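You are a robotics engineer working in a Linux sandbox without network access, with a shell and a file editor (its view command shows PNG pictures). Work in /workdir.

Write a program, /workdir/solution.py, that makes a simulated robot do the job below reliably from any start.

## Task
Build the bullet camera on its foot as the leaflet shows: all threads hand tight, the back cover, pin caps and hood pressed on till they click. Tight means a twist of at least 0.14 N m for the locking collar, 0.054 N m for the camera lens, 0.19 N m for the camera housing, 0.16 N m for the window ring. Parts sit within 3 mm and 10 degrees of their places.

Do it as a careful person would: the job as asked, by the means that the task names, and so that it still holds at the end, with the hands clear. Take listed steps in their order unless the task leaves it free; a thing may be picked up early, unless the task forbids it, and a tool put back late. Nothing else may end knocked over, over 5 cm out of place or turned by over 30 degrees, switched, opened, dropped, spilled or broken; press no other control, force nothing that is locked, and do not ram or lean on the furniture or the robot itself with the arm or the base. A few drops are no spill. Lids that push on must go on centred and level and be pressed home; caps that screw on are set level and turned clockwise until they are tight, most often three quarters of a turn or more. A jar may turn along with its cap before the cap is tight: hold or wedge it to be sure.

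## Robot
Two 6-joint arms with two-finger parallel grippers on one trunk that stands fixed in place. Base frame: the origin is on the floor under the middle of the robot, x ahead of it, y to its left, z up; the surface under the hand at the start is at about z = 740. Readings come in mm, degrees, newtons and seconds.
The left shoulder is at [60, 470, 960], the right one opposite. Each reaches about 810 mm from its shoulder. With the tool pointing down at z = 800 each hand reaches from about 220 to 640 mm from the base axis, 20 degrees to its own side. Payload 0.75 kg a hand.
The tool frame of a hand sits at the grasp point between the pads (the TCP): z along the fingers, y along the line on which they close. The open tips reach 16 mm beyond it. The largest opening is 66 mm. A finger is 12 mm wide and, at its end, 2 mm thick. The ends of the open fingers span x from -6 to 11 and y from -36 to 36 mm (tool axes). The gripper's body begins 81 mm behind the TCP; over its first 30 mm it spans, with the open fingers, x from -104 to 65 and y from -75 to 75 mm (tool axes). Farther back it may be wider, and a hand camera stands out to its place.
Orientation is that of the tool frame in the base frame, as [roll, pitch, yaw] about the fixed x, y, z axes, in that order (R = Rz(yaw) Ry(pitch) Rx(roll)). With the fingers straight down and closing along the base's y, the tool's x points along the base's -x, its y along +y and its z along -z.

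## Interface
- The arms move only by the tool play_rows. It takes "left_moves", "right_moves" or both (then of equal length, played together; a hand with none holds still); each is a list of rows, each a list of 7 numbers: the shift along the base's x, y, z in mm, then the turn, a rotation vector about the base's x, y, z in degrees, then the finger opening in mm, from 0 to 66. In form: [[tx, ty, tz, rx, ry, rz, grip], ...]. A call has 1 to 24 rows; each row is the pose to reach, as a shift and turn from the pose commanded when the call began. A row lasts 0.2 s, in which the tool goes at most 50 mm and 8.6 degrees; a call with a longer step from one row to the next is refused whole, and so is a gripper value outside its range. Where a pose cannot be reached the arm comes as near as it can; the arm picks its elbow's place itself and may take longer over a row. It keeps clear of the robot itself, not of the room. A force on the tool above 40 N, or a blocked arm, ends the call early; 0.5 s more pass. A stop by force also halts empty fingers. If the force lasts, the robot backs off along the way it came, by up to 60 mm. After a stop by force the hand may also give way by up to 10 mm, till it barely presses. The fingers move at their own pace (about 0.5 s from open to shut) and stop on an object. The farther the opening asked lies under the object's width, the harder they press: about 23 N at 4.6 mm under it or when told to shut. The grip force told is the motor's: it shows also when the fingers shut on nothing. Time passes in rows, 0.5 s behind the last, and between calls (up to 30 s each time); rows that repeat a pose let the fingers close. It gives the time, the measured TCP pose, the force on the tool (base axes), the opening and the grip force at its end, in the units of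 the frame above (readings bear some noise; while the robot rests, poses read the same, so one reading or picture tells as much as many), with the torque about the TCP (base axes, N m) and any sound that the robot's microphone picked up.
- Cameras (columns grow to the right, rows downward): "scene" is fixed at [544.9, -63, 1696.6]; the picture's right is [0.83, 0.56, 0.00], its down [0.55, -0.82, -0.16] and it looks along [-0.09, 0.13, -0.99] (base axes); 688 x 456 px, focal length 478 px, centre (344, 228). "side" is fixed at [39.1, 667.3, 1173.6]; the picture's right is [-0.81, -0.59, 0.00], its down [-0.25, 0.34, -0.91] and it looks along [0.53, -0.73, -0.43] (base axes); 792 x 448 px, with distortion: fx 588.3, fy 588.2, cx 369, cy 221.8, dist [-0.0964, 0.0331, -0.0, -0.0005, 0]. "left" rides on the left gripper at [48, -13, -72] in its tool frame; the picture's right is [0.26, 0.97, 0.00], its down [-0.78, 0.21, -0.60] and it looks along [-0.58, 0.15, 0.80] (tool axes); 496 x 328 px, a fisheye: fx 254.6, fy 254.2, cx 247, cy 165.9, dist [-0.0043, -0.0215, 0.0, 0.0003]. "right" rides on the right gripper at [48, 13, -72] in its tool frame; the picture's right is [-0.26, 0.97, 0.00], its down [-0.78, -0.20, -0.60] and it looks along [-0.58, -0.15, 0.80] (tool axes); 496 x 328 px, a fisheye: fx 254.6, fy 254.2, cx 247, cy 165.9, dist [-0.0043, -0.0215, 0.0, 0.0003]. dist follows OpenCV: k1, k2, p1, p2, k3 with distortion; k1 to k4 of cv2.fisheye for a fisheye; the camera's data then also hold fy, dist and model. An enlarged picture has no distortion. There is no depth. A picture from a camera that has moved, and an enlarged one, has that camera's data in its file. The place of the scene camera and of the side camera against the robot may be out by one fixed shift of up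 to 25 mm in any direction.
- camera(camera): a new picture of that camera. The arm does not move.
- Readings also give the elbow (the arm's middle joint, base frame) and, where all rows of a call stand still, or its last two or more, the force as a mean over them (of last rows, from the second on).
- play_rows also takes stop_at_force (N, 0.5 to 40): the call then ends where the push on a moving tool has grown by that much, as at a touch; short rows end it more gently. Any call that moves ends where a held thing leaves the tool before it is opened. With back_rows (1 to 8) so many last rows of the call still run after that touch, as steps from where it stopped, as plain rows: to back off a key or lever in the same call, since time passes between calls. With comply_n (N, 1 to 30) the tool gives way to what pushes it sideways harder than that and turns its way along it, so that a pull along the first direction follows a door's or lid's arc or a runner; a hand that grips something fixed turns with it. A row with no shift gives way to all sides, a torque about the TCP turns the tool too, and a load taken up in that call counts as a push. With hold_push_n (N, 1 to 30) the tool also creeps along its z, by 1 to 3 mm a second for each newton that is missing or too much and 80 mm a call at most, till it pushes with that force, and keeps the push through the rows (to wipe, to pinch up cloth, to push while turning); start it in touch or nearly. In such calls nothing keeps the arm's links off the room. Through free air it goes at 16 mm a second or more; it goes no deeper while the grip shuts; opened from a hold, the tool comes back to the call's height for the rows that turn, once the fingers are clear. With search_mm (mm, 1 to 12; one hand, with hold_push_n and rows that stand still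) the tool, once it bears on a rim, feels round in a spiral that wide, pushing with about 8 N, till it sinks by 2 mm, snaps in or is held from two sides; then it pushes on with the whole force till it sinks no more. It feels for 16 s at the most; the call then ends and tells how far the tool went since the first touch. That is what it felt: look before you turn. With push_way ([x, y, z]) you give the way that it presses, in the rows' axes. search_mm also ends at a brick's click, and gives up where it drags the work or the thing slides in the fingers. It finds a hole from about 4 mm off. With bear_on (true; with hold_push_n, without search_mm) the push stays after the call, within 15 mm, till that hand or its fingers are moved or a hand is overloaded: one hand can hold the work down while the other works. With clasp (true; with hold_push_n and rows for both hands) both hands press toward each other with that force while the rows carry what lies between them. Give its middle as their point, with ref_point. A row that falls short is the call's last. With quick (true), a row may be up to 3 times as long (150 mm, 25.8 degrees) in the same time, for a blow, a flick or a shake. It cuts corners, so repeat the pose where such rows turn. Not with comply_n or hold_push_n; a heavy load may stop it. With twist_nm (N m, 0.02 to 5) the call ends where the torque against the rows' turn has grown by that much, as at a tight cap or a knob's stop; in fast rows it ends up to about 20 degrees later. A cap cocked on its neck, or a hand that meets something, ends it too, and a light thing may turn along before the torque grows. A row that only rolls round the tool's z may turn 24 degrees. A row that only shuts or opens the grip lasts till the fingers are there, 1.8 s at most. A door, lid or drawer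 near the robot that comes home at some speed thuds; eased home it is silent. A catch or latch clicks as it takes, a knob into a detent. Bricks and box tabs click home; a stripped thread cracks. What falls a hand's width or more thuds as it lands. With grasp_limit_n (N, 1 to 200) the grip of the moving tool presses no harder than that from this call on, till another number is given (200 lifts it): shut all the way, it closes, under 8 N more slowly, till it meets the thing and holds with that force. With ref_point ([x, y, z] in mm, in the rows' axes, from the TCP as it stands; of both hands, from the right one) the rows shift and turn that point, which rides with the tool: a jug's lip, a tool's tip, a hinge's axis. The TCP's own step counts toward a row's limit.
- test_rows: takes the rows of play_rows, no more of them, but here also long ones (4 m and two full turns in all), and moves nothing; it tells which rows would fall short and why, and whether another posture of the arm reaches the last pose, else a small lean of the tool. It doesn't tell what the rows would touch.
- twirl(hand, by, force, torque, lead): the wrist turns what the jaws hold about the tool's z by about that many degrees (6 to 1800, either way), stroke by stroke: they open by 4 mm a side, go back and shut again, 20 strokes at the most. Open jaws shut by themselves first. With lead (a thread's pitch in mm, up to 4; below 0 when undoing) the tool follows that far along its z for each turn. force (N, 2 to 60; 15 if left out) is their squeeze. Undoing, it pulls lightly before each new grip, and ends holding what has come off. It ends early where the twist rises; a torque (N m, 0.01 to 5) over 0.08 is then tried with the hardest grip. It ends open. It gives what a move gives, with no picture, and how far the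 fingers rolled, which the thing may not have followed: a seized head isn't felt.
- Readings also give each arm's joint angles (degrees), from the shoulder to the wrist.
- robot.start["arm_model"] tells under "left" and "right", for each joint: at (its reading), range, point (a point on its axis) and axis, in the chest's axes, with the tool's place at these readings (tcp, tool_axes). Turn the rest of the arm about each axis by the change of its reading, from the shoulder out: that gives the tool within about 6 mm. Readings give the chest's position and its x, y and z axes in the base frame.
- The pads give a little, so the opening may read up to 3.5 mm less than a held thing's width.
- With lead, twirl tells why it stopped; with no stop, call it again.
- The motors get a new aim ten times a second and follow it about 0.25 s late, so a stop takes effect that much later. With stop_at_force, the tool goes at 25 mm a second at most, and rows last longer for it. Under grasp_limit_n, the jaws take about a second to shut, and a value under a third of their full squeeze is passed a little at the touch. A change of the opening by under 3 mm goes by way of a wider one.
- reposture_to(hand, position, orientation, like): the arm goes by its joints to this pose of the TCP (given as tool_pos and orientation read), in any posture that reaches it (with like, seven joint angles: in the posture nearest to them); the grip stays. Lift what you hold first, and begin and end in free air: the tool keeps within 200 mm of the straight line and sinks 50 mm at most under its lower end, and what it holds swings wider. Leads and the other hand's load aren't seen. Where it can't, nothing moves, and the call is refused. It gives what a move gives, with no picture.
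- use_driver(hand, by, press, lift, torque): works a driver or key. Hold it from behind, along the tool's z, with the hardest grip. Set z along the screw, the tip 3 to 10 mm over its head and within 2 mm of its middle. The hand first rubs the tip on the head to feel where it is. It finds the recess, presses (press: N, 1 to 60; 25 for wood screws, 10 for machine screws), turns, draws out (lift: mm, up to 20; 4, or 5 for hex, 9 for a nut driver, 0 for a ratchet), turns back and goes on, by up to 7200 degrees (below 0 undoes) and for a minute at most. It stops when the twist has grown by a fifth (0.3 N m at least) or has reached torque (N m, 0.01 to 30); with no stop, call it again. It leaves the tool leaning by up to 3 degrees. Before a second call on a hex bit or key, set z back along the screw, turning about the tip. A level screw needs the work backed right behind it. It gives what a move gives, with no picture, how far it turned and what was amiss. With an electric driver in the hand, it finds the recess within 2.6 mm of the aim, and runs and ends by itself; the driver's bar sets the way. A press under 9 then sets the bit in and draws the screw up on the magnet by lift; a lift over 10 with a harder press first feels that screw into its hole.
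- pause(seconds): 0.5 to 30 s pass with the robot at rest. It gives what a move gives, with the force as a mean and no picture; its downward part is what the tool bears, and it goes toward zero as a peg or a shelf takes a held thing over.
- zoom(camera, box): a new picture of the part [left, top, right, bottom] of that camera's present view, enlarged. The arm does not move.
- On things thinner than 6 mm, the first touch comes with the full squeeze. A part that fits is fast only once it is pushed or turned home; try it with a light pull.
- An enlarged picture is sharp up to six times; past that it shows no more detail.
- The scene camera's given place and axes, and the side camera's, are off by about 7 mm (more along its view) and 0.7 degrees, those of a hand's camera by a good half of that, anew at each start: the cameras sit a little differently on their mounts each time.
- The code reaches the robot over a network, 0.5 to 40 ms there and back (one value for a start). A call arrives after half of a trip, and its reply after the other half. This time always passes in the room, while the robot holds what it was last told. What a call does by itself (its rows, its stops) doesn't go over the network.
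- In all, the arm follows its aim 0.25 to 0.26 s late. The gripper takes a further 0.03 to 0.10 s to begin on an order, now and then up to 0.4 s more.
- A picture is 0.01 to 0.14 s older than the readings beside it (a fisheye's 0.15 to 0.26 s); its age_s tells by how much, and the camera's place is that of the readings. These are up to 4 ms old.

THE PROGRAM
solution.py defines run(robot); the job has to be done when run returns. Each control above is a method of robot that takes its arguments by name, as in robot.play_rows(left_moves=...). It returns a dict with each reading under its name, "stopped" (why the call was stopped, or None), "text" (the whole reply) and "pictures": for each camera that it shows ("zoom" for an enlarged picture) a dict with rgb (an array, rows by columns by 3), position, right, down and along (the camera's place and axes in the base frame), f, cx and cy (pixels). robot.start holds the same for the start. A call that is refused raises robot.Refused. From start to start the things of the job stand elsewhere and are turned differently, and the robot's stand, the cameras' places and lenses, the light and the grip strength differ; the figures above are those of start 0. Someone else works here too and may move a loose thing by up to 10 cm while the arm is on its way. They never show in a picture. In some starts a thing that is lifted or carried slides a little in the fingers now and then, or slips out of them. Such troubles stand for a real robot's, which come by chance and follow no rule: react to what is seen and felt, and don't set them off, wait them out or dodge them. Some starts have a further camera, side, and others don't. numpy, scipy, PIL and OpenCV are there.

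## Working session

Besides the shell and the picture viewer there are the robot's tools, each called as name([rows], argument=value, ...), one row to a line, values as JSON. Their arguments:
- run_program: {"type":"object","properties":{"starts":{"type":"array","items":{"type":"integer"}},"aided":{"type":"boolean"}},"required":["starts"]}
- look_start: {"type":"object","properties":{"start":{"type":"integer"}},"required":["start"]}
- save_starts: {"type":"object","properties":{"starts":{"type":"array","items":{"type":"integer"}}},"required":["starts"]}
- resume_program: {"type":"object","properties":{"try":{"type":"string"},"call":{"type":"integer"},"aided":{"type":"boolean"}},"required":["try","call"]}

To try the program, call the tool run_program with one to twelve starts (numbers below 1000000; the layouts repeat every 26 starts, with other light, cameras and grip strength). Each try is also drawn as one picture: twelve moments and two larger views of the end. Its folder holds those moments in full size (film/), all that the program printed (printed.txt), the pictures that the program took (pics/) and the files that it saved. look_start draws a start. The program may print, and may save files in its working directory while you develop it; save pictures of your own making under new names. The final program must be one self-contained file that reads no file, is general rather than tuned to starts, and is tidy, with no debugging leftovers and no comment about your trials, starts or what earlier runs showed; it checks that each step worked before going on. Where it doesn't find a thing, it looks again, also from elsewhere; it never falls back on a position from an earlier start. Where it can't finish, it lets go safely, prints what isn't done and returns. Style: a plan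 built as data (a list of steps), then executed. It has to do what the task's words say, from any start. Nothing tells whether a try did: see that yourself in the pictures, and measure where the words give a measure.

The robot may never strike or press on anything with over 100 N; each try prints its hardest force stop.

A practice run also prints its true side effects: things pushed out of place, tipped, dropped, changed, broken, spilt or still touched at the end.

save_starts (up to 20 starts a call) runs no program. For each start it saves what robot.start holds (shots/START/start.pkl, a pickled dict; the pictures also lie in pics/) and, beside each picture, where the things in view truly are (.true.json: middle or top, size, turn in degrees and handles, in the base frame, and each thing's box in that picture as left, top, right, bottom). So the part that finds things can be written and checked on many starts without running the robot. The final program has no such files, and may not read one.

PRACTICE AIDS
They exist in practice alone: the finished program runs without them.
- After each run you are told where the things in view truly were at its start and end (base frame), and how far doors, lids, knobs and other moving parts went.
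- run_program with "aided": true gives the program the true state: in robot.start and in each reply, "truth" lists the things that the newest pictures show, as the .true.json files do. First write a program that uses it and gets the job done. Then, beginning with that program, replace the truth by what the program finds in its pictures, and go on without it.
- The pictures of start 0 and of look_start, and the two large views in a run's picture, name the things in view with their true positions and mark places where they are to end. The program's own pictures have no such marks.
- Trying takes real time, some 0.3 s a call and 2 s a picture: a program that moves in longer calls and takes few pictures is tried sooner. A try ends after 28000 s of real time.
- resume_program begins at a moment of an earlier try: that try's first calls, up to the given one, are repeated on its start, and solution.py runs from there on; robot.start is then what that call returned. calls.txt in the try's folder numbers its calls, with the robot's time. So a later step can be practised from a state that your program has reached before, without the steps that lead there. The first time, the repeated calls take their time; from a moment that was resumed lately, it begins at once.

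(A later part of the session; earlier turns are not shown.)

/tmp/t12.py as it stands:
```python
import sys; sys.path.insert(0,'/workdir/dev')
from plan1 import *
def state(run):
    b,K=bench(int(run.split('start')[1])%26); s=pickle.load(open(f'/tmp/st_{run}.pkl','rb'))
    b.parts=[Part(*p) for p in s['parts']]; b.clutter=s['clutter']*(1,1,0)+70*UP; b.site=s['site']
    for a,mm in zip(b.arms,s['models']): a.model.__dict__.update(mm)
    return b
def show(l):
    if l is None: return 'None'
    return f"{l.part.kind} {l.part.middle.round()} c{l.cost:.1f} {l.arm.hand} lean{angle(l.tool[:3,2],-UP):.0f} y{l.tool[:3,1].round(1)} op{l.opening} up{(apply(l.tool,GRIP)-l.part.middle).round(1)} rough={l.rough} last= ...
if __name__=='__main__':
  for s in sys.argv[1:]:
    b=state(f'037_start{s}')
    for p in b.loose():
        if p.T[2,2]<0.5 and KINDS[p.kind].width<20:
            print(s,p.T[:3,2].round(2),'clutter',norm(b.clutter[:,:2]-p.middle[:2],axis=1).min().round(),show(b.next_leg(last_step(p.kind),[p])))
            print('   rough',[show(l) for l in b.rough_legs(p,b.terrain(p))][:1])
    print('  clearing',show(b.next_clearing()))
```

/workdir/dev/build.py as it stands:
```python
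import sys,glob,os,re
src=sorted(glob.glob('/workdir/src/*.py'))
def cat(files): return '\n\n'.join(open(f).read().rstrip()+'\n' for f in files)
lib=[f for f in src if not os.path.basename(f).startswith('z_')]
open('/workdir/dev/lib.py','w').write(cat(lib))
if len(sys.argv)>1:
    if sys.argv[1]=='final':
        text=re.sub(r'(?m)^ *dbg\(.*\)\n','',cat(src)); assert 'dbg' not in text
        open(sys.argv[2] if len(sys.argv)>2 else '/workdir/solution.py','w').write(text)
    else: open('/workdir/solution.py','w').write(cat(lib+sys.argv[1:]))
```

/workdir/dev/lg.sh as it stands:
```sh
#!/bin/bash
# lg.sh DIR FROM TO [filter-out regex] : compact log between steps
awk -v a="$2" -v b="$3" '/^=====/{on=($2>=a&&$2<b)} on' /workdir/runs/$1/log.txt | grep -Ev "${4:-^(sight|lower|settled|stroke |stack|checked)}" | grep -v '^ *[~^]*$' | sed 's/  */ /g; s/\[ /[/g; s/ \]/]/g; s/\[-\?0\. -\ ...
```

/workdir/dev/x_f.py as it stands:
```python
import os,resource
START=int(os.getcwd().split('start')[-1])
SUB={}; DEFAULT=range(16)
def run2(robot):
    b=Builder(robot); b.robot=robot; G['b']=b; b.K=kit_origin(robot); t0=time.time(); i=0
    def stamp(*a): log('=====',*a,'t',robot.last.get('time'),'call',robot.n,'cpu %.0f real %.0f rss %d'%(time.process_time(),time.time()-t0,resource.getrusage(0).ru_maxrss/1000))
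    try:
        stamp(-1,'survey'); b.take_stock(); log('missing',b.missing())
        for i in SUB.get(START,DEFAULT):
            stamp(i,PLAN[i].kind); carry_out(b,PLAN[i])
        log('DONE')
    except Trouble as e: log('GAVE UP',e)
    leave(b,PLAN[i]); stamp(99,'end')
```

```bash
cd /workdir; cat src/h_arm.py; cat dev/exp.py
```

```text
# ---------------------------------------------------------------- one arm

PLAY = np.array([0.31, 0.88, 0.45, 0.14, 0.11, 0.29])   # how far friction lets each joint trail its aim
DROOP = np.array([0, 0.165, 0.19, 0.5, 0.5, 0])         # degrees of sag for each N m
GIVE = np.array([0.165, 0.165, 0.19, 0.5, 0.5, 1.0])
GRIND = np.array([7, 24, 9, 2, 2, 1.3])
SPREAD, DOUBT, EFFORT, LIMIT, SLACK, TWIST, UPRIGHT = 0.45, 0.1 * PLAY, 0.03, 0.07, 0.06, 0.05, 1.3
CHANCE = np.vstack([np.zeros(6), np.random.default_rng(0).normal(size=(400, 6))])


class Trouble(Exception):
    """A step did not work out."""


class Lost(Trouble):
    """A part is not where it was thought to be."""


class Unclear(Trouble):
    """A picture does not show how a part is held."""


class Arm:
    """Moves one arm in the kit's frame, allowing for the sag and the play of its joints."""

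    def __init__(self, robot, hand, sounds):
        self.robot, self.hand, self.side = robot, hand, 1 if hand == "left" else -1
        self.shoulder = pose((60, 470 * self.side, 960))
        self.sounds = sounds
        self.note(robot.start)
        self.lens = robot.start["pictures"][hand]
        self.mount0 = inv(self.read) @ inv(self.shoulder) @ camera_pose(self.lens)
        self.model = Calibration(self.side, self.shoulder, self.mount0)
        self.command = forward(self.q - self.sag(self.q), self.side)[0]
        self.steady = self.command          # the same, but left alone when the joints' leads are guessed anew
        self.park = inverse(inv(self.shoulder) @ tool_pose((330, 440 * self.side, 1020), 0, 0), self.side)
        self.opening = WIDEST
        self.held, self.hold = None, None   # the part in the fingers, and its pose in the tool's frame
        self.span = 0.0                     # how wide it is between them

    def ask(self, control, **arguments):
        try:
            return getattr(self.robot, control)(**arguments)
        except self.robot.Refused as refusal:
            raise Trouble(f"the robot refused: {refusal}") from None

    def note(self, reply):
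        self.reply = reply
        self.sounds += re.findall("snap|pop", reply.get("heard") or "")
        R = Rotation.from_euler("xyz", self.reading("orientation"), degrees=True).as_matrix()
        self.read = inv(self.shoulder) @ pose(self.reading("tool_pos"), R)
        self.q = inverse(self.read, self.side)
        self.joints = self.reading("joint angles")[[0, 1, 3, 4, 5, 6]]
        self.width = float(self.reading("grip_width"))

    def reading(self, name):
        return np.array(self.reply[f"{self.hand}_{name}"], float)

    def sag(self, q):
        return DROOP * loads(q, self.side)

    @property
    def T(self):
        return self.model.tool(self.q)

    @property
    def lead(self):
        """How far each joint's aim is ahead of the joint, its sag aside."""
        return inverse(self.command, self.side) - self.joints + self.sag(self.joints)

    def assume(self, lead):
        """Take these for the joints' leads, and the command that goes with them for the present one."""
        self.command = forward(self.joints - self.sag(self.joints) + lead, self.side)[0]

    def play(self, commands, **options):
        """Play commanded poses (from the shoulder) as rows."""
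        poses = []
        for A, B in zip([self.command, *commands], commands):
            step = gap(A, B)
            count = int(max(norm(step[:3]) / 48, norm(step[3:]) / 8.3)) + 1
            poses += [nudged(A, step * (i + 1) / count) for i in range(count)]
        for first in range(0, len(poses), 24):
            rows = [[*map(float, gap(self.command, T)), float(self.opening)] for T in poses[first:first + 24]]
            self.note(self.ask("play_rows", **{f"{self.hand}_moves": rows}, **options))
            self.steady = nudged(self.steady, np.array(rows[-1][:6]))
            self.command = poses[first:first + 24][-1]
            if self.reply["stopped"]:
                self.assume(np.zeros(6))
                self.steady = self.command
            if self.held and (self.width < self.span - 5 or "left the tool" in (self.reply["stopped"] or "")):
                part, self.held = self.held, None
                raise Lost(f"the {part.kind} left the fingers")
            if self.reply["stopped"] and not re.search("torque|twist", self.reply["stopped"]):
                raise Trouble(f"the {self.hand} arm was stopped")

    def shift(self, *steps, **options):
        """Rows that only shift, each given from the present command in the kit's axes."""
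        self.play([pose(self.model.base[:3, :3].T @ step) @ self.command for step in steps], **options)

    def grip(self, opening, **options):
        self.opening = opening
        self.play([self.command], **options)

    def close(self, squeeze):
        """Shut the fingers; an arm that is still being pulled upwards would rise as they touch."""
        self.opening = 0
        self.play([self.command if self.lead[1] > 0 else self.bearing(self.q, 0.6)], grasp_limit_n=squeeze)

    def take(self, part, span):
        """Note that the fingers have shut on a part, and so have centred it and squared it to themselves."""
        sides = span == KINDS[part.kind].width
        middle = lift(KINDS[part.kind].height if sides else length(part.kind) / 2)
        T = inv(self.T) @ part.T @ middle
        square = swing(T[:3, 2], T[:3, 2] * ((1, 0, 1) if sides else (0, 1, 0)))
        self.held, self.span, self.hold = part, span, pose(T[:3, 3] * (1, 0, 1), square @ T[:3, :3]) @ inv(middle)

    def aims(self, path, lead, start):
        """Commands that take the joints along a path, each pulled through its play; and the last leads."""
        aims = []
        for before, q in zip([start, *path], path):
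            lead = np.clip(lead + 6 * (q - before), -PLAY, PLAY)
            aims.append(q - self.sag(q) + lead)
        return list(forward(np.array(aims), self.side)[0]), lead

    def follow(self, path, pace=1.0):
        """Go through free air along a path of joint readings, gathering speed and losing it gently."""
        path = np.array([self.q, *path])
        dense = np.vstack([np.linspace(a, b, 12, endpoint=False) for a, b in zip(path, path[1:])] + [path[-1:]])
        poses = forward(dense, self.side)[0]
        steps = np.array([gap(A, B) for A, B in zip(poses, poses[1:])])
        lengths = np.maximum(norm(steps[:, :3], axis=1) / 34, norm(steps[:, 3:], axis=1) / 6.5)
        way = np.r_[0, np.cumsum(lengths + 1e-9)]
        count = int(np.ceil(way[-1] / pace)) + 2
        speed = np.minimum(np.minimum(np.arange(1, count + 1), np.arange(count, 0, -1)), 3)
        marks = np.cumsum(speed) / speed.sum() * way[-1]
        rows = np.stack([np.interp(marks, way, joint) for joint in dense.T], 1)
        commands, lead = self.aims(list(rows), np.clip(self.lead, -PLAY, PLAY), self.q)
        commands[-2] = commands[-2] @ turn(z=2 * self.side * np.copysign(1, lead[5]))  # too small a last turn is ignored
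        self.play(commands)
        self.assume(np.where(np.abs(lead) < PLAY, np.clip(self.lead, -PLAY, PLAY), lead))

    def glide(self, goal, pace=1.0):
        """Go through free air on a straight line."""
        start = self.T
        step = gap(start, goal)
        count = int(norm(step[:3]) / 8) + 1
        self.follow([self.model.joints(nudged(start, step * (i + 1) / count)) for i in range(count)], pace)

    def miss(self, goal, point=GRIP):
        return goal - apply(self.T, point)

    def nudge(self, goal, point=GRIP, band=(-0.5, 0.5), free=True, touching=False):
        """One small shift, chosen so that with the joints' play a point of the tool comes nearest the goal.

        Any height within the band round the goal will do. In free air the joints' answer corrects their
        leads; in touch, what they have beyond their play is taken to bear on the work.
        """
        T, axes, places = forward(self.q, self.side)
        moves = np.radians(np.cross(axes, apply(T, point) - places)) @ self.model.base[:3, :3].T
        per_mm = np.linalg.inv(np.c_[moves, axes])[:3]
        lead = np.clip(self.lead, -PLAY, PLAY) if touching else self.lead
        leads = lead + SPREAD * (CHANCE[:32, :3] @ per_mm) + CHANCE[32:64] * DOUBT
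        miss = self.miss(goal, point) - UP * ((self.lead - lead) @ moves)[2]
        wanted = miss + UP * np.clip(-miss[2], *band)
        ways = np.array(list(itertools.product((-1, 0, 1), repeat=3)))
        seeds = (ways * (PLAY[:3] + np.abs(wanted @ per_mm)[:3]) - lead[:3]) @ np.linalg.inv(per_mm[:, :3])
        for spread in (2, 1.2, 0.6, 0.25):
            shifts = (seeds[:, None] + spread * CHANCE[:400 // len(seeds), :3] * (1, 1, 2)).reshape(-1, 3)
            pulled = leads + (shifts @ per_mm)[:, None]
            moved = pulled - np.clip(pulled, -PLAY, PLAY)
            off = moved @ moves - miss
            off[..., 2] = UPRIGHT * (off[..., 2] - np.clip(off[..., 2], *band))
            costs = (np.square(off).sum(2) + EFFORT * np.square(moved).sum(2)).mean(1)
            costs += TWIST * np.square((moved @ axes).mean(1)).sum(1)
            costs += SLACK * np.square(np.minimum(pulled[..., 1].mean(1) - PLAY[1] + 0.2, 0))
            seeds = shifts[np.argsort(costs)[:max(1, len(seeds) // 4)]]
        before = self.joints
        self.shift(seeds[0], seeds[0])
        if free:
            self.recall_leads(self.joints - before)
        return self.miss(goal, point)

    def recall_leads(self, moved):
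        """In free air, a joint that has just moved trails its aim by its play, and none trails it by more."""
        likely = np.where(np.abs(moved) > 0.15, np.sign(moved) * PLAY, np.clip(self.lead, -PLAY, PLAY))
        self.assume(likely + np.clip(0.65 * (self.lead - likely), -LIMIT, LIMIT))

    def settle(self, goal, point=GRIP, across=0.4, band=(-1, 1), tries=14):
        """Nudge till the point is that near the goal sideways, and within the band in height."""
        for i in range(tries + 1):
            miss = self.miss(goal, point)
            if norm(miss[:2]) < across * (1 + 0.06 * i) and band[0] - 0.03 * i < -miss[2] < band[1] + 0.03 * i:
                dbg("settled", i, -miss)
                return True
            if i < tries:
                self.nudge(goal, point, np.add(band, (0.5, -0.5)))
        dbg("unsettled", -miss)
        return False

    def lower(self, goal, point=GRIP, sweep=0.0, tries=3):
        """Come down to the goal, feeling sweep to all sides where it sticks; returns the height that is left."""
        left, stalls = -self.miss(goal, point)[2], 0
        across = np.degrees(np.arctan2(*self.T[1::-1, 1]))
        top = lowest = left
        for i in range(int(left / 1.2) + 2 * tries + 2):
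            if left < 0.7 or stalls > tries:
                break
            aside = sweep * rot(UP * (across + 160 * stalls))[:, 0] * (stalls > 0)
            depth = 1.3 + 1.5 * stalls / tries if stalls else min(left, 2.5)
            before, joints = left, self.joints
            self.nudge(goal + aside + UP * (left - depth), point, (-1, 0), free=False, touching=stalls > 0)
            left = -self.miss(goal, point)[2]
            starting = i < 4 and left > top - 0.8
            if starting or left > lowest + 0.7 or before - left > depth + 0.5:
                self.recall_leads(self.joints - joints)
            dbg("lower", stalls, -self.miss(goal, point), self.reading("force"))
            stalls = 0 if starting or lowest - left > 0.35 + 0.2 * (stalls > 0) else stalls + 1
            lowest = min(lowest, left)
        return left

    def bearing(self, q, force, point=GRIP):
        """The command under which the arm stays at q and pushes down with that force."""
        T, axes, places = forward(q, self.side)
        torque = (axes * np.cross(apply(T, point) - places, -0.001 * force * UP)).sum(1)
        return forward(q - self.sag(q) + GIVE * torque + PLAY * np.tanh(torque / (0.02 * GRIND)), self.side)[0]

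    def view(self, around=None, size=40.0):
        """A picture of the hand's camera, enlarged round a point of the kit's frame if one is given."""
        if around is None:
            picture = self.ask("camera", camera=self.hand)["pictures"][self.hand]
        else:
            lens = self.lens
            point = apply(inv(self.T @ self.model.mount), around)
            limits = np.array(lens["rgb"].shape[1::-1])
            half = float(np.clip(lens["f"] * size / norm(point), 28, limits.min() / 2))
            middle = np.clip(project(lens, point), half, limits - half)
            box = [float(v) for v in (*(middle - half), *(middle + half))]
            picture = self.ask("zoom", camera=self.hand, box=box)["pictures"]["zoom"]
        self.read = inv(self.shoulder) @ camera_pose(picture) @ inv(self.mount0)
        self.q = inverse(self.read, self.side)
        view = View(picture, self.T @ self.model.mount, [(gripper_shape(round(self.width + bool(self.held)), 0.6), self.T)])
        view.q, view.width = self.q, self.width
        return view

    def skeleton(self, q):
        """Points along the forearm and in the gripper, at each of these joint readings."""
        T, _, places = forward(q, self.side)
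        forearm = np.linspace(places[..., 2, :], places[..., 3, :], 6, axis=-2)
        return apply(self.model.base, np.concatenate([forearm, apply_all(T, GRIPPER_CORE)], -2))

    def sight_fingers(self):
        """Learn from the fingers' edges how the camera sits on the gripper."""
        view = self.view(apply(self.T, (0, 0, -2)), 50)
        view.screens, shape, found = [], finger_edges(self.width), []
        for shift in itertools.product((-6, 0, 6), (-6, 0, 6), (-12, -6, 0, 6, 12)):
            view.T = self.mount0 @ pose(shift)
            found.append(locate(view, shape, np.diag(Calibration.SPREAD[18:]) ** 2, 14, (12, 9, 6, 4, 3, 2.5, 2, 2)))
        best = max(found, key=lambda f: f.share)
        dbg("fingers", self.hand, best.share, gap(self.mount0, best.T))
        if best.share > 0.8:
            self.model.mounts_seen.append((best.T, best.weight / 2))
            self.model.learn()


# ---- dev helpers
import pickle,sys,time,traceback
np.set_printoptions(linewidth=200,suppress=True,precision=2)
G={}
NAME={'sealing ring':'seal','power board':'power','sensor board':'sensor','infrared board':'infrared','short spacer':'spacer','locking collar':'collar','back cover':'cover','camera lens':'lens','pin cap':'cap','camera housing':'housing','window ring':'window','sun hood':'hood'}
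def log(*a):
    with open('log.txt','a') as f: print(*[round(float(x),2) if isinstance(x,float) else x for x in a],file=f)
_n=[0]
def snap(view,items,name='',others=()):
    im=np.ascontiguousarray(view.rgb.copy())
    for k,(s,T) in enumerate(items):
        p,t,g=view.edges_of(s,T,[o for j,o in enumerate(items) if j!=k]+list(others))
        if not len(p): continue
        u,n=view.normals(apply(T,p),t@T[:3,:3].T); o,c=view.offsets(u,n,2)
        for q,oo,cc in zip(u,o,c):
            cv2.circle(im,(int(round(q[0]*8)),int(round(q[1]*8))),5,(0,255,0) if cc>0 and abs(oo)<1.3 else (255,0,255),-1,cv2.LINE_AA,3)
    if not hasattr(view,'num'):
        _n[0]+=1; view.num=_n[0]; view.name=name
        with open('views.pkl','ab') as f: pickle.dump((_n[0],name,dict(view.lens,rgb=cv2.imencode('.jpg',view.rgb,[1,97])[1]),view.T,getattr(view,'q',None),getattr(view,'width',None),[T for s,T in view.screens],[(p.kind,p.T,p.fitted) for p in G['b'].parts] if 'b' in G else []),f)
    cv2.imwrite(f'v{view.num:03d}_{view.name}.jpg',im[...,::-1],[1,90])
    return view.num
def truth_of(reply,K):
    out=[]
    for t in reply.get('truth',[]):
        if t['name'] in NAME:
            n=NAME[t['name']]; out.append((n,pose(np.array(t['centre'])-K-UP*t['size'][2]/2)@turn(z=t['yaw']+90),t['tilt']))
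    return out
def tru(kind,near):
    b=G['b']
    if b.K is None: return ''
    L=[(norm(T[:3,3]-near),'%.0f %.0f %.1f y%.0f t%d'%(*T[:3,3],yaw_of(T),t)) for n,T,t in truth_of({'truth':b.robot.truths},b.K) if n==kind]
    return 'TRUE '+min(L)[1] if L else ''
def dbg(tag,*a):
    b=G.get('b')
    if a and isinstance(a[-1],list) and a[-1] and isinstance(a[-1][0],View):
        what,f,T,views=a; shape=SHAPES[what] if isinstance(what,str) else what; ns=[]
        for view,sh in zip(views,f.shifts):
            view.items=getattr(view,'items',[])+[(shape,f.T if tag=='stack' else pose(sh)@f.T)]; ns.append(snap(view,view.items,tag))
        log(f'{tag} v{ns[0]}',what if isinstance(what,str) else '','%.2f/%d'%(f.share,f.count),gap(T,f.T).round(1),'at',f.T[:3,3].round(1),'tilt %.1f'%angle(f.T[:3,2],UP),tru(what,f.T[:3,3]) if isinstance(what,str) else f.shifts[-1].round(1))
    elif tag=='plan':
        l=a[0]; G_=inv(l.part.T)@l.tool; log('plan',l.part.kind,l.part.middle.round(),'tilt %.0f'%angle(l.part.T[:3,2],UP),'cost %.1f'%l.cost,l.arm.hand,'lean %.0f grasp %.0f'%(angle(l.tool[:3,2],-UP),angle(G_[:3,2],-UP)*np.sign(-G_[2,0])),'w',l.width,l.opening,'LAST' if l.last else 'to %s t%.0f'%(l.goal[:3,3].round(),angle(l.goal[:3,2],UP)),'t',b.robot.last.get('time'))
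    elif tag=='found':
        for p in a: log('found',p.kind,'q%.2f'%p.quality,p.middle.round(),'t%.0f y%.0f'%(angle(p.T[:3,2],UP),yaw_of(p.T)),tru(p.kind,p.T[:3,3]))
    else: log(tag,*[tru(x.kind,x.T[:3,3]) if isinstance(x,Part) else x for x in a])
def kit_origin(robot):
    if 'truth' not in robot.start: return None
    return np.array([t for t in robot.start['truth'] if t['name']=='sensor board'][0]['centre'])-[395,255,763]+[530,20,750.]
def lean(r): return {**{k:v for k,v in r.items() if k not in('pictures','text')},'pictures':{c:{k:v for k,v in p.items() if k!='rgb'} for c,p in (r.get('pictures') or {}).items()}}
class Spy:
    def __init__(s,robot): s.r=robot; s.start=s.last=robot.start; s.Refused=robot.Refused; s.n=0; s.truths=list(robot.start.get('truth',[])); pickle.dump(lean(robot.start),open('start.pkl','wb'))
    def __getattr__(s,name):
        def call(**kw):
            r=getattr(s.r,name)(**kw); s.n+=1; s.last={**s.last,**r}
            if r.get('truth'):
                new=r['truth']; many=('short spacer','pin cap')
                s.truths=new+[t for t in s.truths if not any(u['name']==t['name'] and (t['name'] not in many or norm(np.subtract(u['centre'],t['centre']))<6) for u in new)][:40]
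            if r.get('heard'): log('HEARD',r['heard'])
            if r.get('stopped'): log('STOPPED',r['stopped'])
            with open('calls.pkl','ab') as f: pickle.dump((s.n,name,kw,lean(r)),f)
            return r
        return call
def _ck():
    import types
    m=types.ModuleType('ck'); sys.modules['ck']=m
    for n,c in list(globals().items()):
        if isinstance(c,type) and c.__module__ in(__name__,'ck'):
            c.__module__='ck'; setattr(m,n,c)
def save(b,tag):
    _ck(); r=b.robot; b.calls=r.n; b.robot=None
    for a in b.arms: a.robot=None
    pickle.dump(b,open(f'ck_{tag}.pkl','wb')); b.robot=r
    for a in b.arms: a.robot=r
    log('CHECKPOINT',tag,'call',r.n,'t',r.last.get('time'))
def restore(robot,f):
    _ck(); b=pickle.load(open('/workdir/runs/'+f,'rb')); b.robot=robot; robot.n=getattr(b,'calls',0); G['b']=b
    for a in b.arms: a.robot=robot
    b.site=getattr(b,'site',pose())
    return b
def run(robot):
    try: run2(Spy(robot))
    except Exception: log(traceback.format_exc())
```

```bash
cd /workdir; (time python dev/plan1.py 0 1 4 6 15 18 20 > /tmp/p1.txt 2>&1) 2>&1 | grep real & (time timeout 400 python /tmp/t16.py > /tmp/p2.txt 2>&1) 2>&1 | grep real; wait; cat /tmp/p1.txt /tmp/p2.txt
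```

```text
real	3m53.330s
real	5m13.875s
0 [0. 0.] 32s <capr12(t0g35)> <spacerr17(t0g40T)> cap:r10(t0g-5)l4(t0g35) hood:r9(t0g-10)l4(t0g25)
1 [  0. 100.] 35s <capr39(t88g-86)> cap:r15(t88g-80)l7(t90g45) hood:r10(t0g35)l2(t0g15)
4 [ 0. 50.] 47s <spacerl11(t0g30)> <capl27(t90g-91)> lens:r18(t90g90E)l5(t90g55) [lens 60] cap:l19(t90g-90)l11(t90g50)
6 [ 50. -50.] 29s <spacerr19(t90g-40)> [lens 50] cap:l11(t0g40) hood:r10(t0g-15)r4(t0g35)
15 [0. 0.] 47s spacer:l17(t90g-100)r7(t90g55) cap:r9(t0g-5)l4(t0g35) hood:r9(t0g-5)l3(t0g25)
18 [   0. -100.] 14s 
20 [   0. -100.] 27s <spacerr10(t0g-35)> hood:r9(t0g20)r3(t0g20)
1 infrared (-21, 71) cap l7 lean5 ->[-170. -124.] t0 | inf l24 lean55 ->[-173.  -55.] t78 | inf l4 lean15 ->LAST 12s
1 infrared (-70, 0) inf l19 lean45 ->[-170.  -48.] t78 | inf l4 lean15 ->LAST 4s
1 infrared (10, -75) inf r29 lean50 ->[-103. -167.] t78 | inf l5 lean25 ->LAST 4s
18 power (-21, 71) cap l7 lean5 ->[-170.   84.] t0 | pow l40 lean55 ->[-119.   31.] t78 | pow r4 lean15 ->LAST 8s
18 power (-70, 0) pow r22 lean45 ->[-122.   23.] t78 | pow r4 lean15 ->LAST 3s
18 power (10, -75) pow r29 lean45 ->[-122.   23.] t78 | pow r4 lean15 ->LAST 4s
0 sensor (-21, 71) win r7 lean15 ->[-130.   -8.] t0 | spa l9 lean25 ->[-170.   64.] t0 | NONE 44s
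0 sensor (-70, 0) hou r6 lean7 ->[-170. -104.] t0 | sen r26 lean45 ->[ -98. -173.] t78 | sen r18 lean25 ->LAST 15s
0 sensor (10, -75) hoo r8 lean15 ->[ -90. -176.] t0 | len r9 lean30 ->[-90.  64.] t0 | hoo r7 lean0 ->[-138. -200.] t0 | cap r16 lean40 ->[ -66. -152.] t0 | NONE 76s
1 window (-21, 71) win l18 lean35 ->[-164. -110.] t90 | win l5 lean38 ->LAST 4s
1 window (-70, 0) win l18 lean40 ->[-164. -110.] t90 | win l5 lean38 ->LAST 5s
1 window (10, -75) win r20 lean40 ->[-138. -164.] t90 | win l4 lean35 ->LAST 4s
18 window (-21, 71) win l19 lean35 ->[-114.   68.] t90 | win r5 lean35 ->LAST 4s
18 window (-70, 0) win r18 lean40 ->[-164.   62.] t90 | win r5 lean38 ->LAST 5s
18 window (10, -75) win r18 lean40 ->[-164.   62.] t90 | win r5 lean38 ->LAST 5s
1 hood (-21, 71) hoo l24 lean48 ->[-153.  -99.] t90 | hoo l8 lean46 ->LAST 9s
1 hood (-70, 0) hoo r27 lean40 ->[-138. -180.] t90 | hoo l12 lean35 ->[-170. -116.] t0 | hoo l2 lean15 ->LAST 15s
1 hood (10, -75) NONE 21s
0 hood (-21, 71) hoo l6 lean35 ->LAST 1s
0 hood (-70, 0) hoo l7 lean36 ->LAST 1s
0 hood (10, -75) hoo r21 lean33 ->[-139.  -17.] t90 | hoo l10 lean48 ->LAST 10s
1 seal (-21, 71) sea l4 lean15 ->LAST 1s
1 seal (-70, 0) sea l4 lean15 ->LAST 1s
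1 seal (10, -75) sea r28 lean50 ->LAST 1s
18 seal (-21, 71) sea l16 lean40 ->LAST 1s
18 seal (-70, 0) sea r4 lean15 ->LAST 1s
18 seal (10, -75) sea r4 lean15 ->LAST 1s
1 lens (-21, 71) len l21 lean40 ->[-161. -115.] t90 | len l6 lean38 ->LAST 6s
1 lens (-70, 0) len l19 lean40 ->[-161. -115.] t90 | len l6 lean38 ->LAST 5s
1 lens (10, -75) len r19 lean40 ->[-122. -153.] t90 | len l4 lean35 ->LAST 3s
1 cap (-21, 71) cap l27 lean50 ->[-122. -134.] t90 | cap r12 lean35 ->[-170. -124.] t0 | cap l2 lean15 ->LAST 9s
1 cap (-70, 0) cap l26 lean50 ->[-122. -134.] t90 | cap r12 lean35 ->[-170. -124.] t0 | cap l2 lean15 ->LAST 8s
1 cap (10, -75) cap l28 lean40 ->[-122. -134.] t90 | cap r12 lean35 ->[-170. -124.] t0 | cap l2 lean15 ->LAST 8s
1 housing (-21, 71) hou l17 lean40 ->[-151.  -97.] t90 | hou l5 lean38 ->LAST 5s
1 housing (-70, 0) hou l17 lean40 ->[-151.  -97.] t90 | hou l5 lean38 ->LAST 5s
1 housing (10, -75) hou r18 lean50 ->[-138. -183.] t90 | hou l4 lean35 ->LAST 4s
```

```bash
cd /workdir; cat dev/thr.py; for k in collar lens housing window; do echo "== $k"; python dev/thr.py 042 $k 2>&1 | cut -c1-220; done
```

```text
import sys,re,glob
for f in sorted(glob.glob(f'/workdir/runs/{sys.argv[1]}_start*/log.txt')):
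    kind=None; out=''
    for l in open(f):
        w=l.replace('[',' ').replace(']',' ').split()
        if not w: continue
        if w[0]=='=====':
            if out and kind==sys.argv[2]: print(f.split('/')[-2][4:],out)
            kind=w[2]; out=''
        elif w[0]=='strokes': out+='\n   '*bool(out)+' '.join(w[1:])+' '
        elif w[0]=='thread': out+='<%.1f> '%float(w[1])
        elif w[0]=='swing' and w[1]=='True': out+=('|' if w[2]=='0' else ',')+'!'*(w[3]=='1')+('%d'%round(100*float(w[-1])) if len(sys.argv)<4 else '%.0f'%float(w[6]))
        elif w[0]=='STOPPED': out+=' STOP '
== collar
start100 right 30 90.0 0.0 <4.8> |2,6,2|7,6,-2|7,2,-1<3.6> |4,4,-1|4,3,5|4,1,1<2.5> |1,1,1|7,4,4|1,1,1<1.4> |8,6,2|7,2,1|5,2,19<0.3> |31<0.3> 
start78 left 25 350.0 280.0 <4.7> |8,2,6|0,4,6|7,1,10|6,2,2<3.5> |6,2,0|5,4,3|7,1,0|2,7,5<2.4> |4,0,9|7,4,8|2,2,6|5,5,4<1.0> |2,2,7|5,2,7|1,4,7|14<0.2>  STOP |!1|39<0.3> 
start79 left 10 20.0 -90.0 <4.7> |8,2,11|3,3,8|4,4,8<3.5> |8,3,4|-2,4,7|4,4,9<2.2> |3,5,8|4,3,5|5,4,7<0.5> |0,4,31 STOP |!-18<-0.1> 
start80 left 35 0.0 -90.0 <4.7> |5,0,9|4,-3,-1|6,0,2<3.6> |8,3,8|5,1,3|1,1,6<2.5> |8,0,2|8,3,10|5,7,3<1.3> |3,5,5|11,4,10|5,4,14<0.5>  STOP |!-15 STOP |!-23<0.6> 
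start82 left 25 10.0 -100.0 <4.7> |3,0,-1|7,2,6|4,1,8<3.3> |-1,3,9|10,3,4|3,5,2<1.8> |0,5,7|3,7,4|2,4,2<0.6> |3,3,30|23<0.4> 
start83 left 35 0.0 -90.0 <4.9> |7,5,5|1,7,2|7,3,4<3.7> |8,6,4|5,5,2|1,7,0<2.6> |8,8,5|11,6,5|5,8,8<1.4> |11,7,13|2,8,4|8,7,24<0.5> |29<0.6> 
start86 right 35 100.0 -10.0 <4.7> |7,3,-1|12,7,5|11,6,9<3.3> |11,4,7|5,1,5|7,6,9<1.9> |8,3,1|10,3,8|7,1,6<0.6> |15|12,16|21<0.4> |27<0.3> 
start87 left 30 0.0 -90.0 <4.7> |1,1,-9|4,-1,0|9,2,0<3.6> |6,-1,-3|7,3,3|8,1,0<2.5> |3,-1,1|8,2,0|3,-2,0<1.2> |1,2,0|4,0,4|-4,-1,25<0.3> |17<0.4> 
start91 left 10 20.0 -90.0 <4.6> |5,-1,0|6,4,3|2,-1,2<3.4> |-1,-1,5|3,-1,6|3,1,1<1.7> |2,1,4|0,7,0|1,2,2<0.6> |3,-4,21|21<0.2> 
start93 left 35 0.0 -90.0 <4.9> |9,2,0|2,1,0|2,2,2<3.6> |4,4,8|8,2,-2|8,2,1<2.6> |-1,0,0|5,5,5|8,4,-2<1.4> |7,-1,0|9,0,2|9,-1,29<0.5> |21<0.5> 
start96 right 20 100.0 -10.0 <4.6> |4,3,5|1,3,7|10,1,4<3.4> |9,1,5|8,-1,8|4,1,5<2.0> |7,4,4|9,4,4|12,1,5<0.6> |10,3,23 STOP |!-21<0.3> 
start98 right 20 100.0 -10.0 <4.7> |10,3,4|5,-1,4|4,3,4<3.4> |7,3,-2|7,2,4|8,3,4<2.0> |8,4,-1|12,3,-2|10,3,2<0.7> |8,4,29|14 STOP |!-36<0.4> 
== lens
start100 right 25 80.0 30.0 <2.9> |2,-3,1|-1,2,4|5,1,4|1,-1,1|3,-3,4|1,-4,-1|-2,-1,1<1.9> |0,-3,3|1,-5,4|1,0,1|2,0,1|4,-1,1|1,-5,3|-3,-3,3<1.0> |1,0,4|2,0,3|3,6,-2|1,-4,1|5,-1,0|3,-1,3|2,-3,3<0.1> |3,3,10|10,16|11|10|9 S
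start78 left 30 340.0 270.0 <3.1> |-1,-1|4,2|4,-3|1,-3|3,-2<2.1> |0,-2|4,-1|7,-2|1,-3|7,4<1.1> |4,-5|4,1|4,-6|4,1|3,1<0.2> |-5,10|10,10|7,7|9,12|9,11<-0.0> |1,2|10,11|4,12|7,7|7,10<-0.1> 
start79 left 15 330.0 240.0 <3.0> |4,2|3,3|2,0|1,2<2.0> |0,6|-3,9|3,2|1,3<1.0> |5,4|0,6|2,6|4,10<0.0> |8,8|8,14|9,6|9,4<-0.1> |10,6|13,5|9,10|10,10<-0.1> 
start80 left 30 340.0 270.0 <3.1> |1,2|-1,3|-1,1|2,4|1,4<2.1> |-1,7|-1,3|-4,1|-1,7|-3,8<1.2> |1,0|-1,3|1,2|4,3|4,-1<0.3> |1,16|11|11|12|11<-0.0> |7,16|11|11|17<-0.1> 
start82  STOP  STOP  STOP  STOP 
   left 25 330.0 260.0 <4.6> |-2,1|2,-3|1,1|7,-3|-4,1
start83 left 30 340.0 270.0 <3.1> |-3,4|-1,-2|-1,1|0,5|-1,-1<2.1> |-14,0|-4,3|-4,7|-4,-1|0,1<1.1> |-4,0|-1,2|0,2|-4,-3|0,1<0.2> |-1,10|6,14|9,17 STOP |!-22<-0.2> 
start86 right 25 90.0 10.0 <2.9> |-1,2,3|-4,1,1|3,2,-1|3,0,2|5,0,-1<1.9> |1,-2,5|2,0,-4|-2,-1,0|0,3,-1|1,2,0<0.8> |4,1,2|2,1,-3|-3,0,-3|-1,12,7|11,11,5<0.0>  STOP |!-23|10|11 STOP |!-22<-0.1> 
start87 left 30 0.0 -90.0 <3.0> |2,0,3|2,1,3|0,3,4|1,-2,4<2.0> |2,5,3|-1,4,2|-3,-1,-2|2,-1,0<1.1> |3,5,4|0,-2,4|-1,0,4|0,4,11<0.0>  STOP |!-16 STOP |!-20<-0.1> 
start91 left 20 330.0 250.0 <3.1> |1,7|0,4|-1,2|3,4|3,5<2.0> |2,8|3,0|0,2|3,5|6,1<0.9> |-1,2|2,4|4,4|3,8|9,7<-0.1> |2,11|6,4|10,10|7,10|6,8<-0.1> |7,10|6,12|9,10|6,7|9,4<-0.1> 
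start93 left 30 340.0 270.0 <3.1> |-1,2|-2,3|-3,0|1,3|0,3<2.2> |5,7|-3,2|-3,2|-2,1|-2,-1<1.2> |0,-1|3,6|2,-1|-1,4|3,1<0.1> |3,19|10|10|13|13<-0.0> |12,22 STOP |!-19<-0.1> 
start98 right 25 100.0 30.0 <3.1> |1,3,5|2,1,2|4,3,2|4,7,4|2,3,7<1.9> |4,0,1|4,2,5|0,0,4|1,3,7|4,2,4<1.1> |2,3,2|-1,4,7|1,4,4|5,3,7|7,2,4<0.2> |2,9,15 STOP |!1<-0.0> 
== housing
start100 right 40 100.0 -10.0 <4.2> |2,6,-4|10,7,10|11,9,9<3.5> |14|10,6,3|11,9,7<2.4> |10,7,7|15|10,5,5<1.4> |2,8,13|7,10,8|7,41<0.3>  STOP |!-58<0.3> 
start78 left 35 0.0 -90.0 <4.7> |6,7,-1|6,3,5|6,10,4<3.6> |6,-2,6|3,7,2|4,4,4<2.3> |5,9,7|3,1,4|4,3,2<1.1> |2,6,4|9,7,1|7,7,49<0.2>  STOP |!-53<0.1> 
start80 left 35 0.0 -90.0 <1.7> |5,2,-1|2,6,4<3.6> |9,3,5|4,6,4|6,9,4<2.5> |6,6,4|0,1,6|5,5,1<2.0> |1,7,3|5,2,3|6,2,4<0.5> |3,7,33|44<-0.3> 
start83 left 35 0.0 -90.0 <4.7> |-3,2,2|8,5,1|9,4,1<3.6> |5,6,1|6,4,7|5,4,4<2.5> |4,2,4|5,4,8|2,3,4<1.2> |11,4,2|6,5,0|4,-1,33<0.3>  STOP |!-57<0.2> 
start86 right 35 90.0 0.0 <4.0> |11,7,6|11,4,8|5,4,3<2.9> |5,0,1|4,7,3|2,7,2<1.9> |5,4,1|4,4,3|1,4,7<-0.4> |4,7,3|10,4,7|4,2,39<-0.1>  STOP |!-21<-0.4> 
start87 left 40 10.0 -100.0 <4.8> |6,-1,1|6,6,2|-5,4,1<3.4> |14|14|9,4,5<2.6> |12,-1,2|9,1,5|9,3,2<1.2> |10,3,11|10,4,7|8,42<0.1> |40<0.1> 
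start91 left 15 20.0 -90.0 <5.0> |1,4,5|3,5,1|0,3,5<3.8> |3,3,2|4,4,2|3,4,5<2.0> |4,2,4|4,4,4|-1,-1,1<0.9> |5,3,18|16|15<-0.2> |13,17|17|14<-0.7> |14|12,21|16<-0.8> |14|14|11,19<0.2> |20|19|19<-0.6> |16|16 STOP |!-35<-0.
start93 left 35 0.0 -90.0 <4.9> |4,5,-4|10,8,12|8,6,5<3.7> |7,7,9|2,5,5|7,9,5<2.5> |8,7,5|5,5,10|7,4,5<1.3> |-9,10,6|5,4,8|10,9,30<0.3>  STOP |!-34<0.2> 
start98 right 25 100.0 -10.0 <4.0> |11,8,7|10,4,3|7,7,-1<3.2> |11,7,2|5,7,7|10,7,7<2.2> |11,10,3|13|10,8,5<0.8> |10,11,1|8,29|27<0.0> 
== window
start100 right 40 100.0 -10.0 <4.2> |13,6,9|8,4,4|7,6,3<2.9> |12,4,3|9,4,6|12,4,3<1.5> |7,6,4|13,4,7|13,7,6<0.1> |13,15|28 STOP |!-25<-0.6> 
start78 left 40 0.0 -90.0 <4.7> |4,2,5|4,5,4|2,5,2<3.4> |5,1,4|3,4,5|5,8,7<2.3> |1,4,10|-1,7,3|2,1,10<0.4> |2,5,6|3,5,1|3,1,33<-0.7>  STOP |!-45<-0.7> 
start80 left 35 0.0 -90.0 <4.4> |9,-1,7|4,4,7|1,8,2<3.0> |8,4,2|7,11,1|2,5,5<1.7> |6,7,2|6,7,4|5,7,4<0.6> |5,2,4|6,4,2|6,2,30<-0.6>  STOP |!-30<-0.0> 
start83 left 35 0.0 -90.0 <3.8> |7,2,2|7,5,6|5,6,0<2.6> |0,4,9|7,6,2|5,5,1<1.5> |2,5,0|6,2,2|2,7,4<0.4> |5,5,3|4,9,4|4,5,26<-0.7>  STOP |!-24<-0.5> 
start86 right 40 100.0 -10.0 <4.2> |7,6,4|9,0,11|10,4,7<3.1> |12,0,8|9,4,14|12,2,8<1.5> |7,4,5|10,3,7|10,1,4<0.4> |6,2 STOP ,!-43 STOP |!-24<-0.0> 
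start87 left 40 10.0 -100.0 <4.5> |8,1,7|10,1,15|6,0,14<3.2> |9,4,11|6,-1,10|14<2.3> |10,1,7|13,0,6|1,4,8<0.8> |11,0,4|6,21 STOP |!-37<0.1> 
start91 left 15 20.0 -90.0 <4.5> |9,4,5|6,5,7|3,5,6<3.2> |6,1,5|2,-2,7|3,-4,4<1.0> |9,1,5|6,8,5|2,7,6<-0.7> |6,2,42 STOP |!-22<-0.8> 
start93 left 35 0.0 -90.0 <4.6> |8,3,3|5,4,6|1,3,3<3.3> |4,5,3|10,2,4|7,7,3<2.3> |5,7,9|7,2,4|5,3,6<1.2> |5,8,4|7,7,3|14<-0.4>  STOP |!-35|17|4<0.1>  STOP |!-18<-0.6> 
start98 right 25 100.0 -10.0 <4.5> |4,6,4|5,1,3|5,7,0<3.4> |4,7,6|5,3,8|2,6,9<1.7> |-1,6,5|4,1,4|2,5,5<-0.2> |2,2 STOP ,!-33 STOP |!-34<-0.1> 
```

```bash
cd /workdir; dev/lg.sh 042_start91 13 14 'settled|lower|sight|swing False' | cut -c1-170 | tail -75
```

```text
swing True 1 0 [0.55 0.92 0.18] [-2.85 -0. -1.57] 55.2 0.04
swing True 2 0 [1.23 0.41 0.15] [-2.4 -0.77 0.2] 55.2 0.02
swing True 0 0 [0.41 0.24 0.33] [-2.18 0.64 -0.99] 55.2 0.03
swing True 1 0 [0.4 0.74 0.42] [-3.01 -0.28 -1.57] 55.2 0.04
swing True 2 0 [0.55 0.79 0.48] [-2.77 -0.89 0.2] 55.2 0.05
stack v174 0.72/446 [-0.1 -0.2 1. -0.2 0.2 -0.1] at [-0.8 -0.7 31.] tilt 0.3 [0.1 -0.9 0.3]
placed v174 housing 0.86/426 [-0.3 -0.3 -0.7 -0.5 0.1 -0.] at [-1.2 -1.1 63.5] tilt 0.5 TRUE 0 0 62.0 y-150 t0
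thread 2.05 0 0
swing True 0 0 [0.12 0.48 -0.29] [-2.3 0.57 -0.99] 54.9 0.04
swing True 1 0 [0.39 0.73 -0.52] [-3.13 -0.5 -1.57] 54.9 0.02
swing True 2 0 [0.76 0.98 -0.65] [-2.93 -1.12 0.2] 54.9 0.04
swing True 0 0 [0.11 0.26 0.38] [-2.34 0.42 -0.99] 54.9 0.04
swing True 1 0 [0.3 0.77 0.38] [-3.25 -0.72 -1.57] 54.9 0.04
swing True 2 0 [1. -0.1 0.36] [-3.16 -1.42 0.2] 54.9 0.04
swing True 0 0 [-0.17 0.18 0.6] [-2.37 0.34 -0.99] 55.2 -0.01
swing True 1 0 [0.55 0.42 0.72] [-3.34 -0.95 -1.57] 55.2 -0.01
swing True 2 0 [1.16 0.11 0.31] [-3.46 -1.39 0.2] 55.2 0.01
stack v176 0.67/442 [0.2 -0. 0.6 0.1 -0.2 0.2] at [-0.7 -0.9 30.6] tilt 0.3 [-0.8 -2.1 1.7]
placed v176 housing 0.80/427 [-0.5 -0.2 -0.5 0.1 -0.2 -0.] at [-1. -1. 61.9] tilt 0.2 TRUE 0 0 61.0 y-118 t0
thread 0.92 0 0
swing True 0 0 [1.04 0.16 0.45] [-2.32 0.29 -0.99] 55.2 0.05
swing True 1 0 [0.95 0.31 0.38] [-3.5 -1.08 -1.57] 55.2 0.03
swing True 2 0 [1.1 0.66 -0.94] [-3.81 -1.42 0.2] 55.4 0.18
swing True 0 0 [0.13 0.59 -1.28] [-2.63 0.24 -0.99] 55.4 0.16
swing True 0 0 [0.33 0.51 -1.07] [-2.67 0.06 -0.99] 55.4 0.15
stack v178 0.74/450 [-0.2 0. 0.8 0. -0.1 -0.3] at [-0.8 -0.8 30.8] tilt 0.1 [-0.7 -2. 1.3]
placed v178 housing 0.78/429 [-0.5 -0.3 -0.3 -0.3 0.1 0.] at [-1.2 -1.2 61.] tilt 0.3 TRUE 0 0 60.0 y148 t0
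thread -0.2 0 0
swing True 0 0 [-0.02 0.47 -1.79] [-2.77 -0.09 -0.99] 55.4 0.13
swing True 1 0 [0.18 0.99 -2.44] [-3.79 -1.17 -1.57] 55.7 0.17
swing True 0 0 [0.61 0.54 -1.56] [-2.76 -0.23 -0.99] 55.4 0.17
swing True 0 0 [0.96 0.27 -1.1] [-2.95 -0.39 -0.99] 55.4 0.14
stack v180 0.75/446 [-0.1 0.1 0.8 0. -0.1 -0.] at [-0.8 -0.7 30.8] tilt 0.1 [-0.6 -2. 1.2]
placed v180 housing 0.79/428 [0. 0.1 0.3 0.1 -0.1 -0.] at [-0.7 -0.6 60.5] tilt 0.2 TRUE 0 0 60.0 y148 t0
thread -0.69 0 0
swing True 0 0 [0.2 0.43 -0.86] [-3.24 -0.47 -0.99] 55.4 0.14
swing True 0 0 [0.07 0.08 -0.69] [-3.3 -0.6 -0.99] 55.4 0.12
swing True 1 0 [0.37 0.32 -2.12] [-3.84 -1.47 -1.57] 55.7 0.21
swing True 0 0 [-0.05 0.25 -1.41] [-3.32 -0.63 -0.99] 55.4 0.16
stack v182 0.78/431 [0.2 -0.3 0.8 0.1 -0.1 -0.] at [-0.6 -1. 30.8] tilt 0.1 [-0.7 -1.6 1.2]
placed v182 housing 0.80/426 [0.2 0.2 0.6 0.1 -0.2 0.] at [-0.4 -0.8 60.3] tilt 0.2 TRUE 0 0 60.0 y148 t0
thread -0.84 0 0
swing True 0 0 [1.09 0.35 -1.31] [-3.3 -0.7 -0.99] 55.4 0.14
swing True 0 0 [0.06 0.15 -1.35] [-3.63 -0.81 -0.99] 55.4 0.14
swing True 0 0 [-1.26 0.37 -1.59] [-3.65 -0.85 -0.99] 55.4 0.11
swing True 1 0 [-0.1 0.65 -2.35] [-3.95 -1.56 -1.57] 55.7 0.19
stack v184 0.77/447 [-0.2 -0.2 0.7 0. -0.1 0.] at [-0.7 -1.2 30.7] tilt 0.1 [-0.7 -1.6 1.3]
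placed v184 housing 0.90/430 [-0.5 -0.2 1.8 -0. -0.1 0.] at [-1.2 -1.4 61.4] tilt 0.1 TRUE 0 0 60.0 y148 t0
thread 0.25 0.34 0
swing True 0 0 [0.49 0.71 -0.1] [-3.27 -0.96 -0.99] 55.2 0.2
swing True 0 0 [0.32 0.69 -0.71] [-3.42 -1.18 -0.99] 55.2 0.19
swing True 0 0 [-0.01 0.67 -1.16] [-3.51 -1.38 -0.99] 55.2 0.19
stack v186 0.75/421 [0.1 0.5 0.4 0. -0.2 0.] at [-0.6 -0.7 30.4] tilt 0.2 [-0.7 -2.1 1.7]
placed v186 housing 0.85/390 [0. 0.1 -0.5 0.1 -0. -0.] at [-0.5 -0.5 60.2] tilt 0.1 TRUE 0 -1 60.0 y148 t0
thread -0.6 0 0
swing True 0 0 [0.06 0.06 -0.28] [-3.51 -1.58 -0.99] 55.2 0.16
swing True 0 0 [0.15 -0.2 -1.29] [-3.53 -1.6 -0.99] 55.4 0.16
STOPPED stopped in row 3 (left hand): the torque grew by the amount asked; the commanded pose is now the measured one
swing True 0 1 [-0.93 0.68 -0.66] [-3.57 -1.54 -0.99] 55.2 -0.35
stack v188 0.74/400 [1. 0.4 0.7 -0.1 -0.1 0.7] at [0.5 -0.2 30.7] tilt 0.2 [-1.7 -1.8 1.1]
placed v188 housing 0.74/422 [-1.6 -0.5 1.1 -0.1 -0.2 -0.] at [-1.1 -0.8 60.9] tilt 0.2 TRUE 0 0 60.0 y149 t0
thread -0.16 0.15 1
swing True 0 0 [0.55 0.23 -1.3] [-2.02 -0.71 -0.9] 55.2 0.21
swing True 0 0 [-0.23 0.45 -1.09] [-2.19 -0.78 -0.9] 55.4 0.17
swing True 0 0 [-0.05 0.48 -1.3] [-2.12 -0.92 -0.9] 55.2 0.17
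stack v190 0.74/408 [0.3 0.1 0.5 -0.1 -0.1 -0.1] at [0.9 -0.2 30.5] tilt 0.1 [-1.9 -2.3 1.4]
placed v190 housing 0.75/425 [-1.7 -0.6 0.8 -0.1 -0.2 -0.] at [-0.8 -0.8 61.] tilt 0.2 TRUE 0 -1 60.0 y148 t0
thread 0.15 0.37 1
STOPPED stopped in row 3 (left hand): the torque grew by the amount asked; the commanded pose is now the measured one
swing True 0 1 [-0.09 1.07 -1.03] [-2.1 -1.06 -0.9] 55.2 -0.31
STOPPED stopped in row 3 (left hand): the torque grew by the amount asked; the commanded pose is now the measured one
swing True 0 1 [0.46 1.2 -0.4] [-0.21 -0.15 0.99] 55.2 -0.39
stack v192 0.69/457 [-0.3 -0.3 0.7 -0. -0.2 1.] at [0.6 -0.5 30.7] tilt 0.2 [-1.8 -2.2 1.3]
placed v192 housing 0.73/428 [-1.6 -0.7 0.5 -0.1 -0.2 0.] at [-0.9 -1.2 61.1] tilt 0.2 TRUE 0 -1 60.0 y150 t0
thread 0.01 0 2
```

```bash
cd /workdir; for d in runs/042_start*; do echo $d $(grep '===== 99' $d/log.txt | cut -d' ' -f4-) $(stat -c %y $d/start.pkl | cut -c12-19) $(stat -c %y $d/log.txt | cut -c12-19); done; python dev/build.py dev/exp.py dev/x_f.py; python dev/chk.py solution.py | tail -5; df -h /workdir | tail -1; rm -rf /tmp/src_043; cp -r src /tmp/src_043
```

```text
runs/042_start100 t 1991.5 call 1644 cpu 154 real 3418 rss 256 20:56:40 21:53:39
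runs/042_start78 t 2260.1 call 1734 cpu 227 real 3784 rss 260 20:55:53 21:58:56
runs/042_start79 t 2029.2 call 1458 cpu 252 real 2710 rss 254 20:55:14 21:40:24
runs/042_start80 t 2049.6 call 1733 cpu 157 real 3414 rss 258 20:55:14 21:52:08
runs/042_start82 t 1657.8 call 1204 cpu 259 real 2224 rss 258 20:56:44 21:33:48
runs/042_start83 t 1853.3 call 1448 cpu 136 real 3178 rss 258 20:55:13 21:48:11
runs/042_start86 t 1858.1 call 1498 cpu 152 real 3202 rss 258 20:55:13 21:48:36
runs/042_start87 t 1609.1 call 1325 cpu 119 real 2874 rss 257 20:55:58 21:43:52
runs/042_start91 t 2216.6 call 1720 cpu 180 real 3612 rss 260 20:56:03 21:56:15
runs/042_start93 t 2176.1 call 1650 cpu 201 real 3704 rss 254 20:56:42 21:58:25
runs/042_start96 t 2513.8 call 1523 cpu 452 real 2781 rss 259 20:56:47 21:43:08
runs/042_start98 t 1788.6 call 1424 cpu 143 real 3056 rss 257 20:55:56 21:46:52
/dev/vda        252G  9.4G   72G  12% /Traceback (most recent call last):
  File "/workdir/dev/chk.py", line 4, in <module>
    src=open(f).read(); m=types.ModuleType('m'); sys.modules['m']=m; code=compile(src,f,'exec'); exec(code,m.__dict__)
                                                                                                 ~~~~^^^^^^^^^^^^^^^^^
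  File "solution.py", line 2600, in <module>
    START=int(os.getcwd().split('start')[-1])
ValueError: invalid literal for int() with base 10: '/workdir'
```

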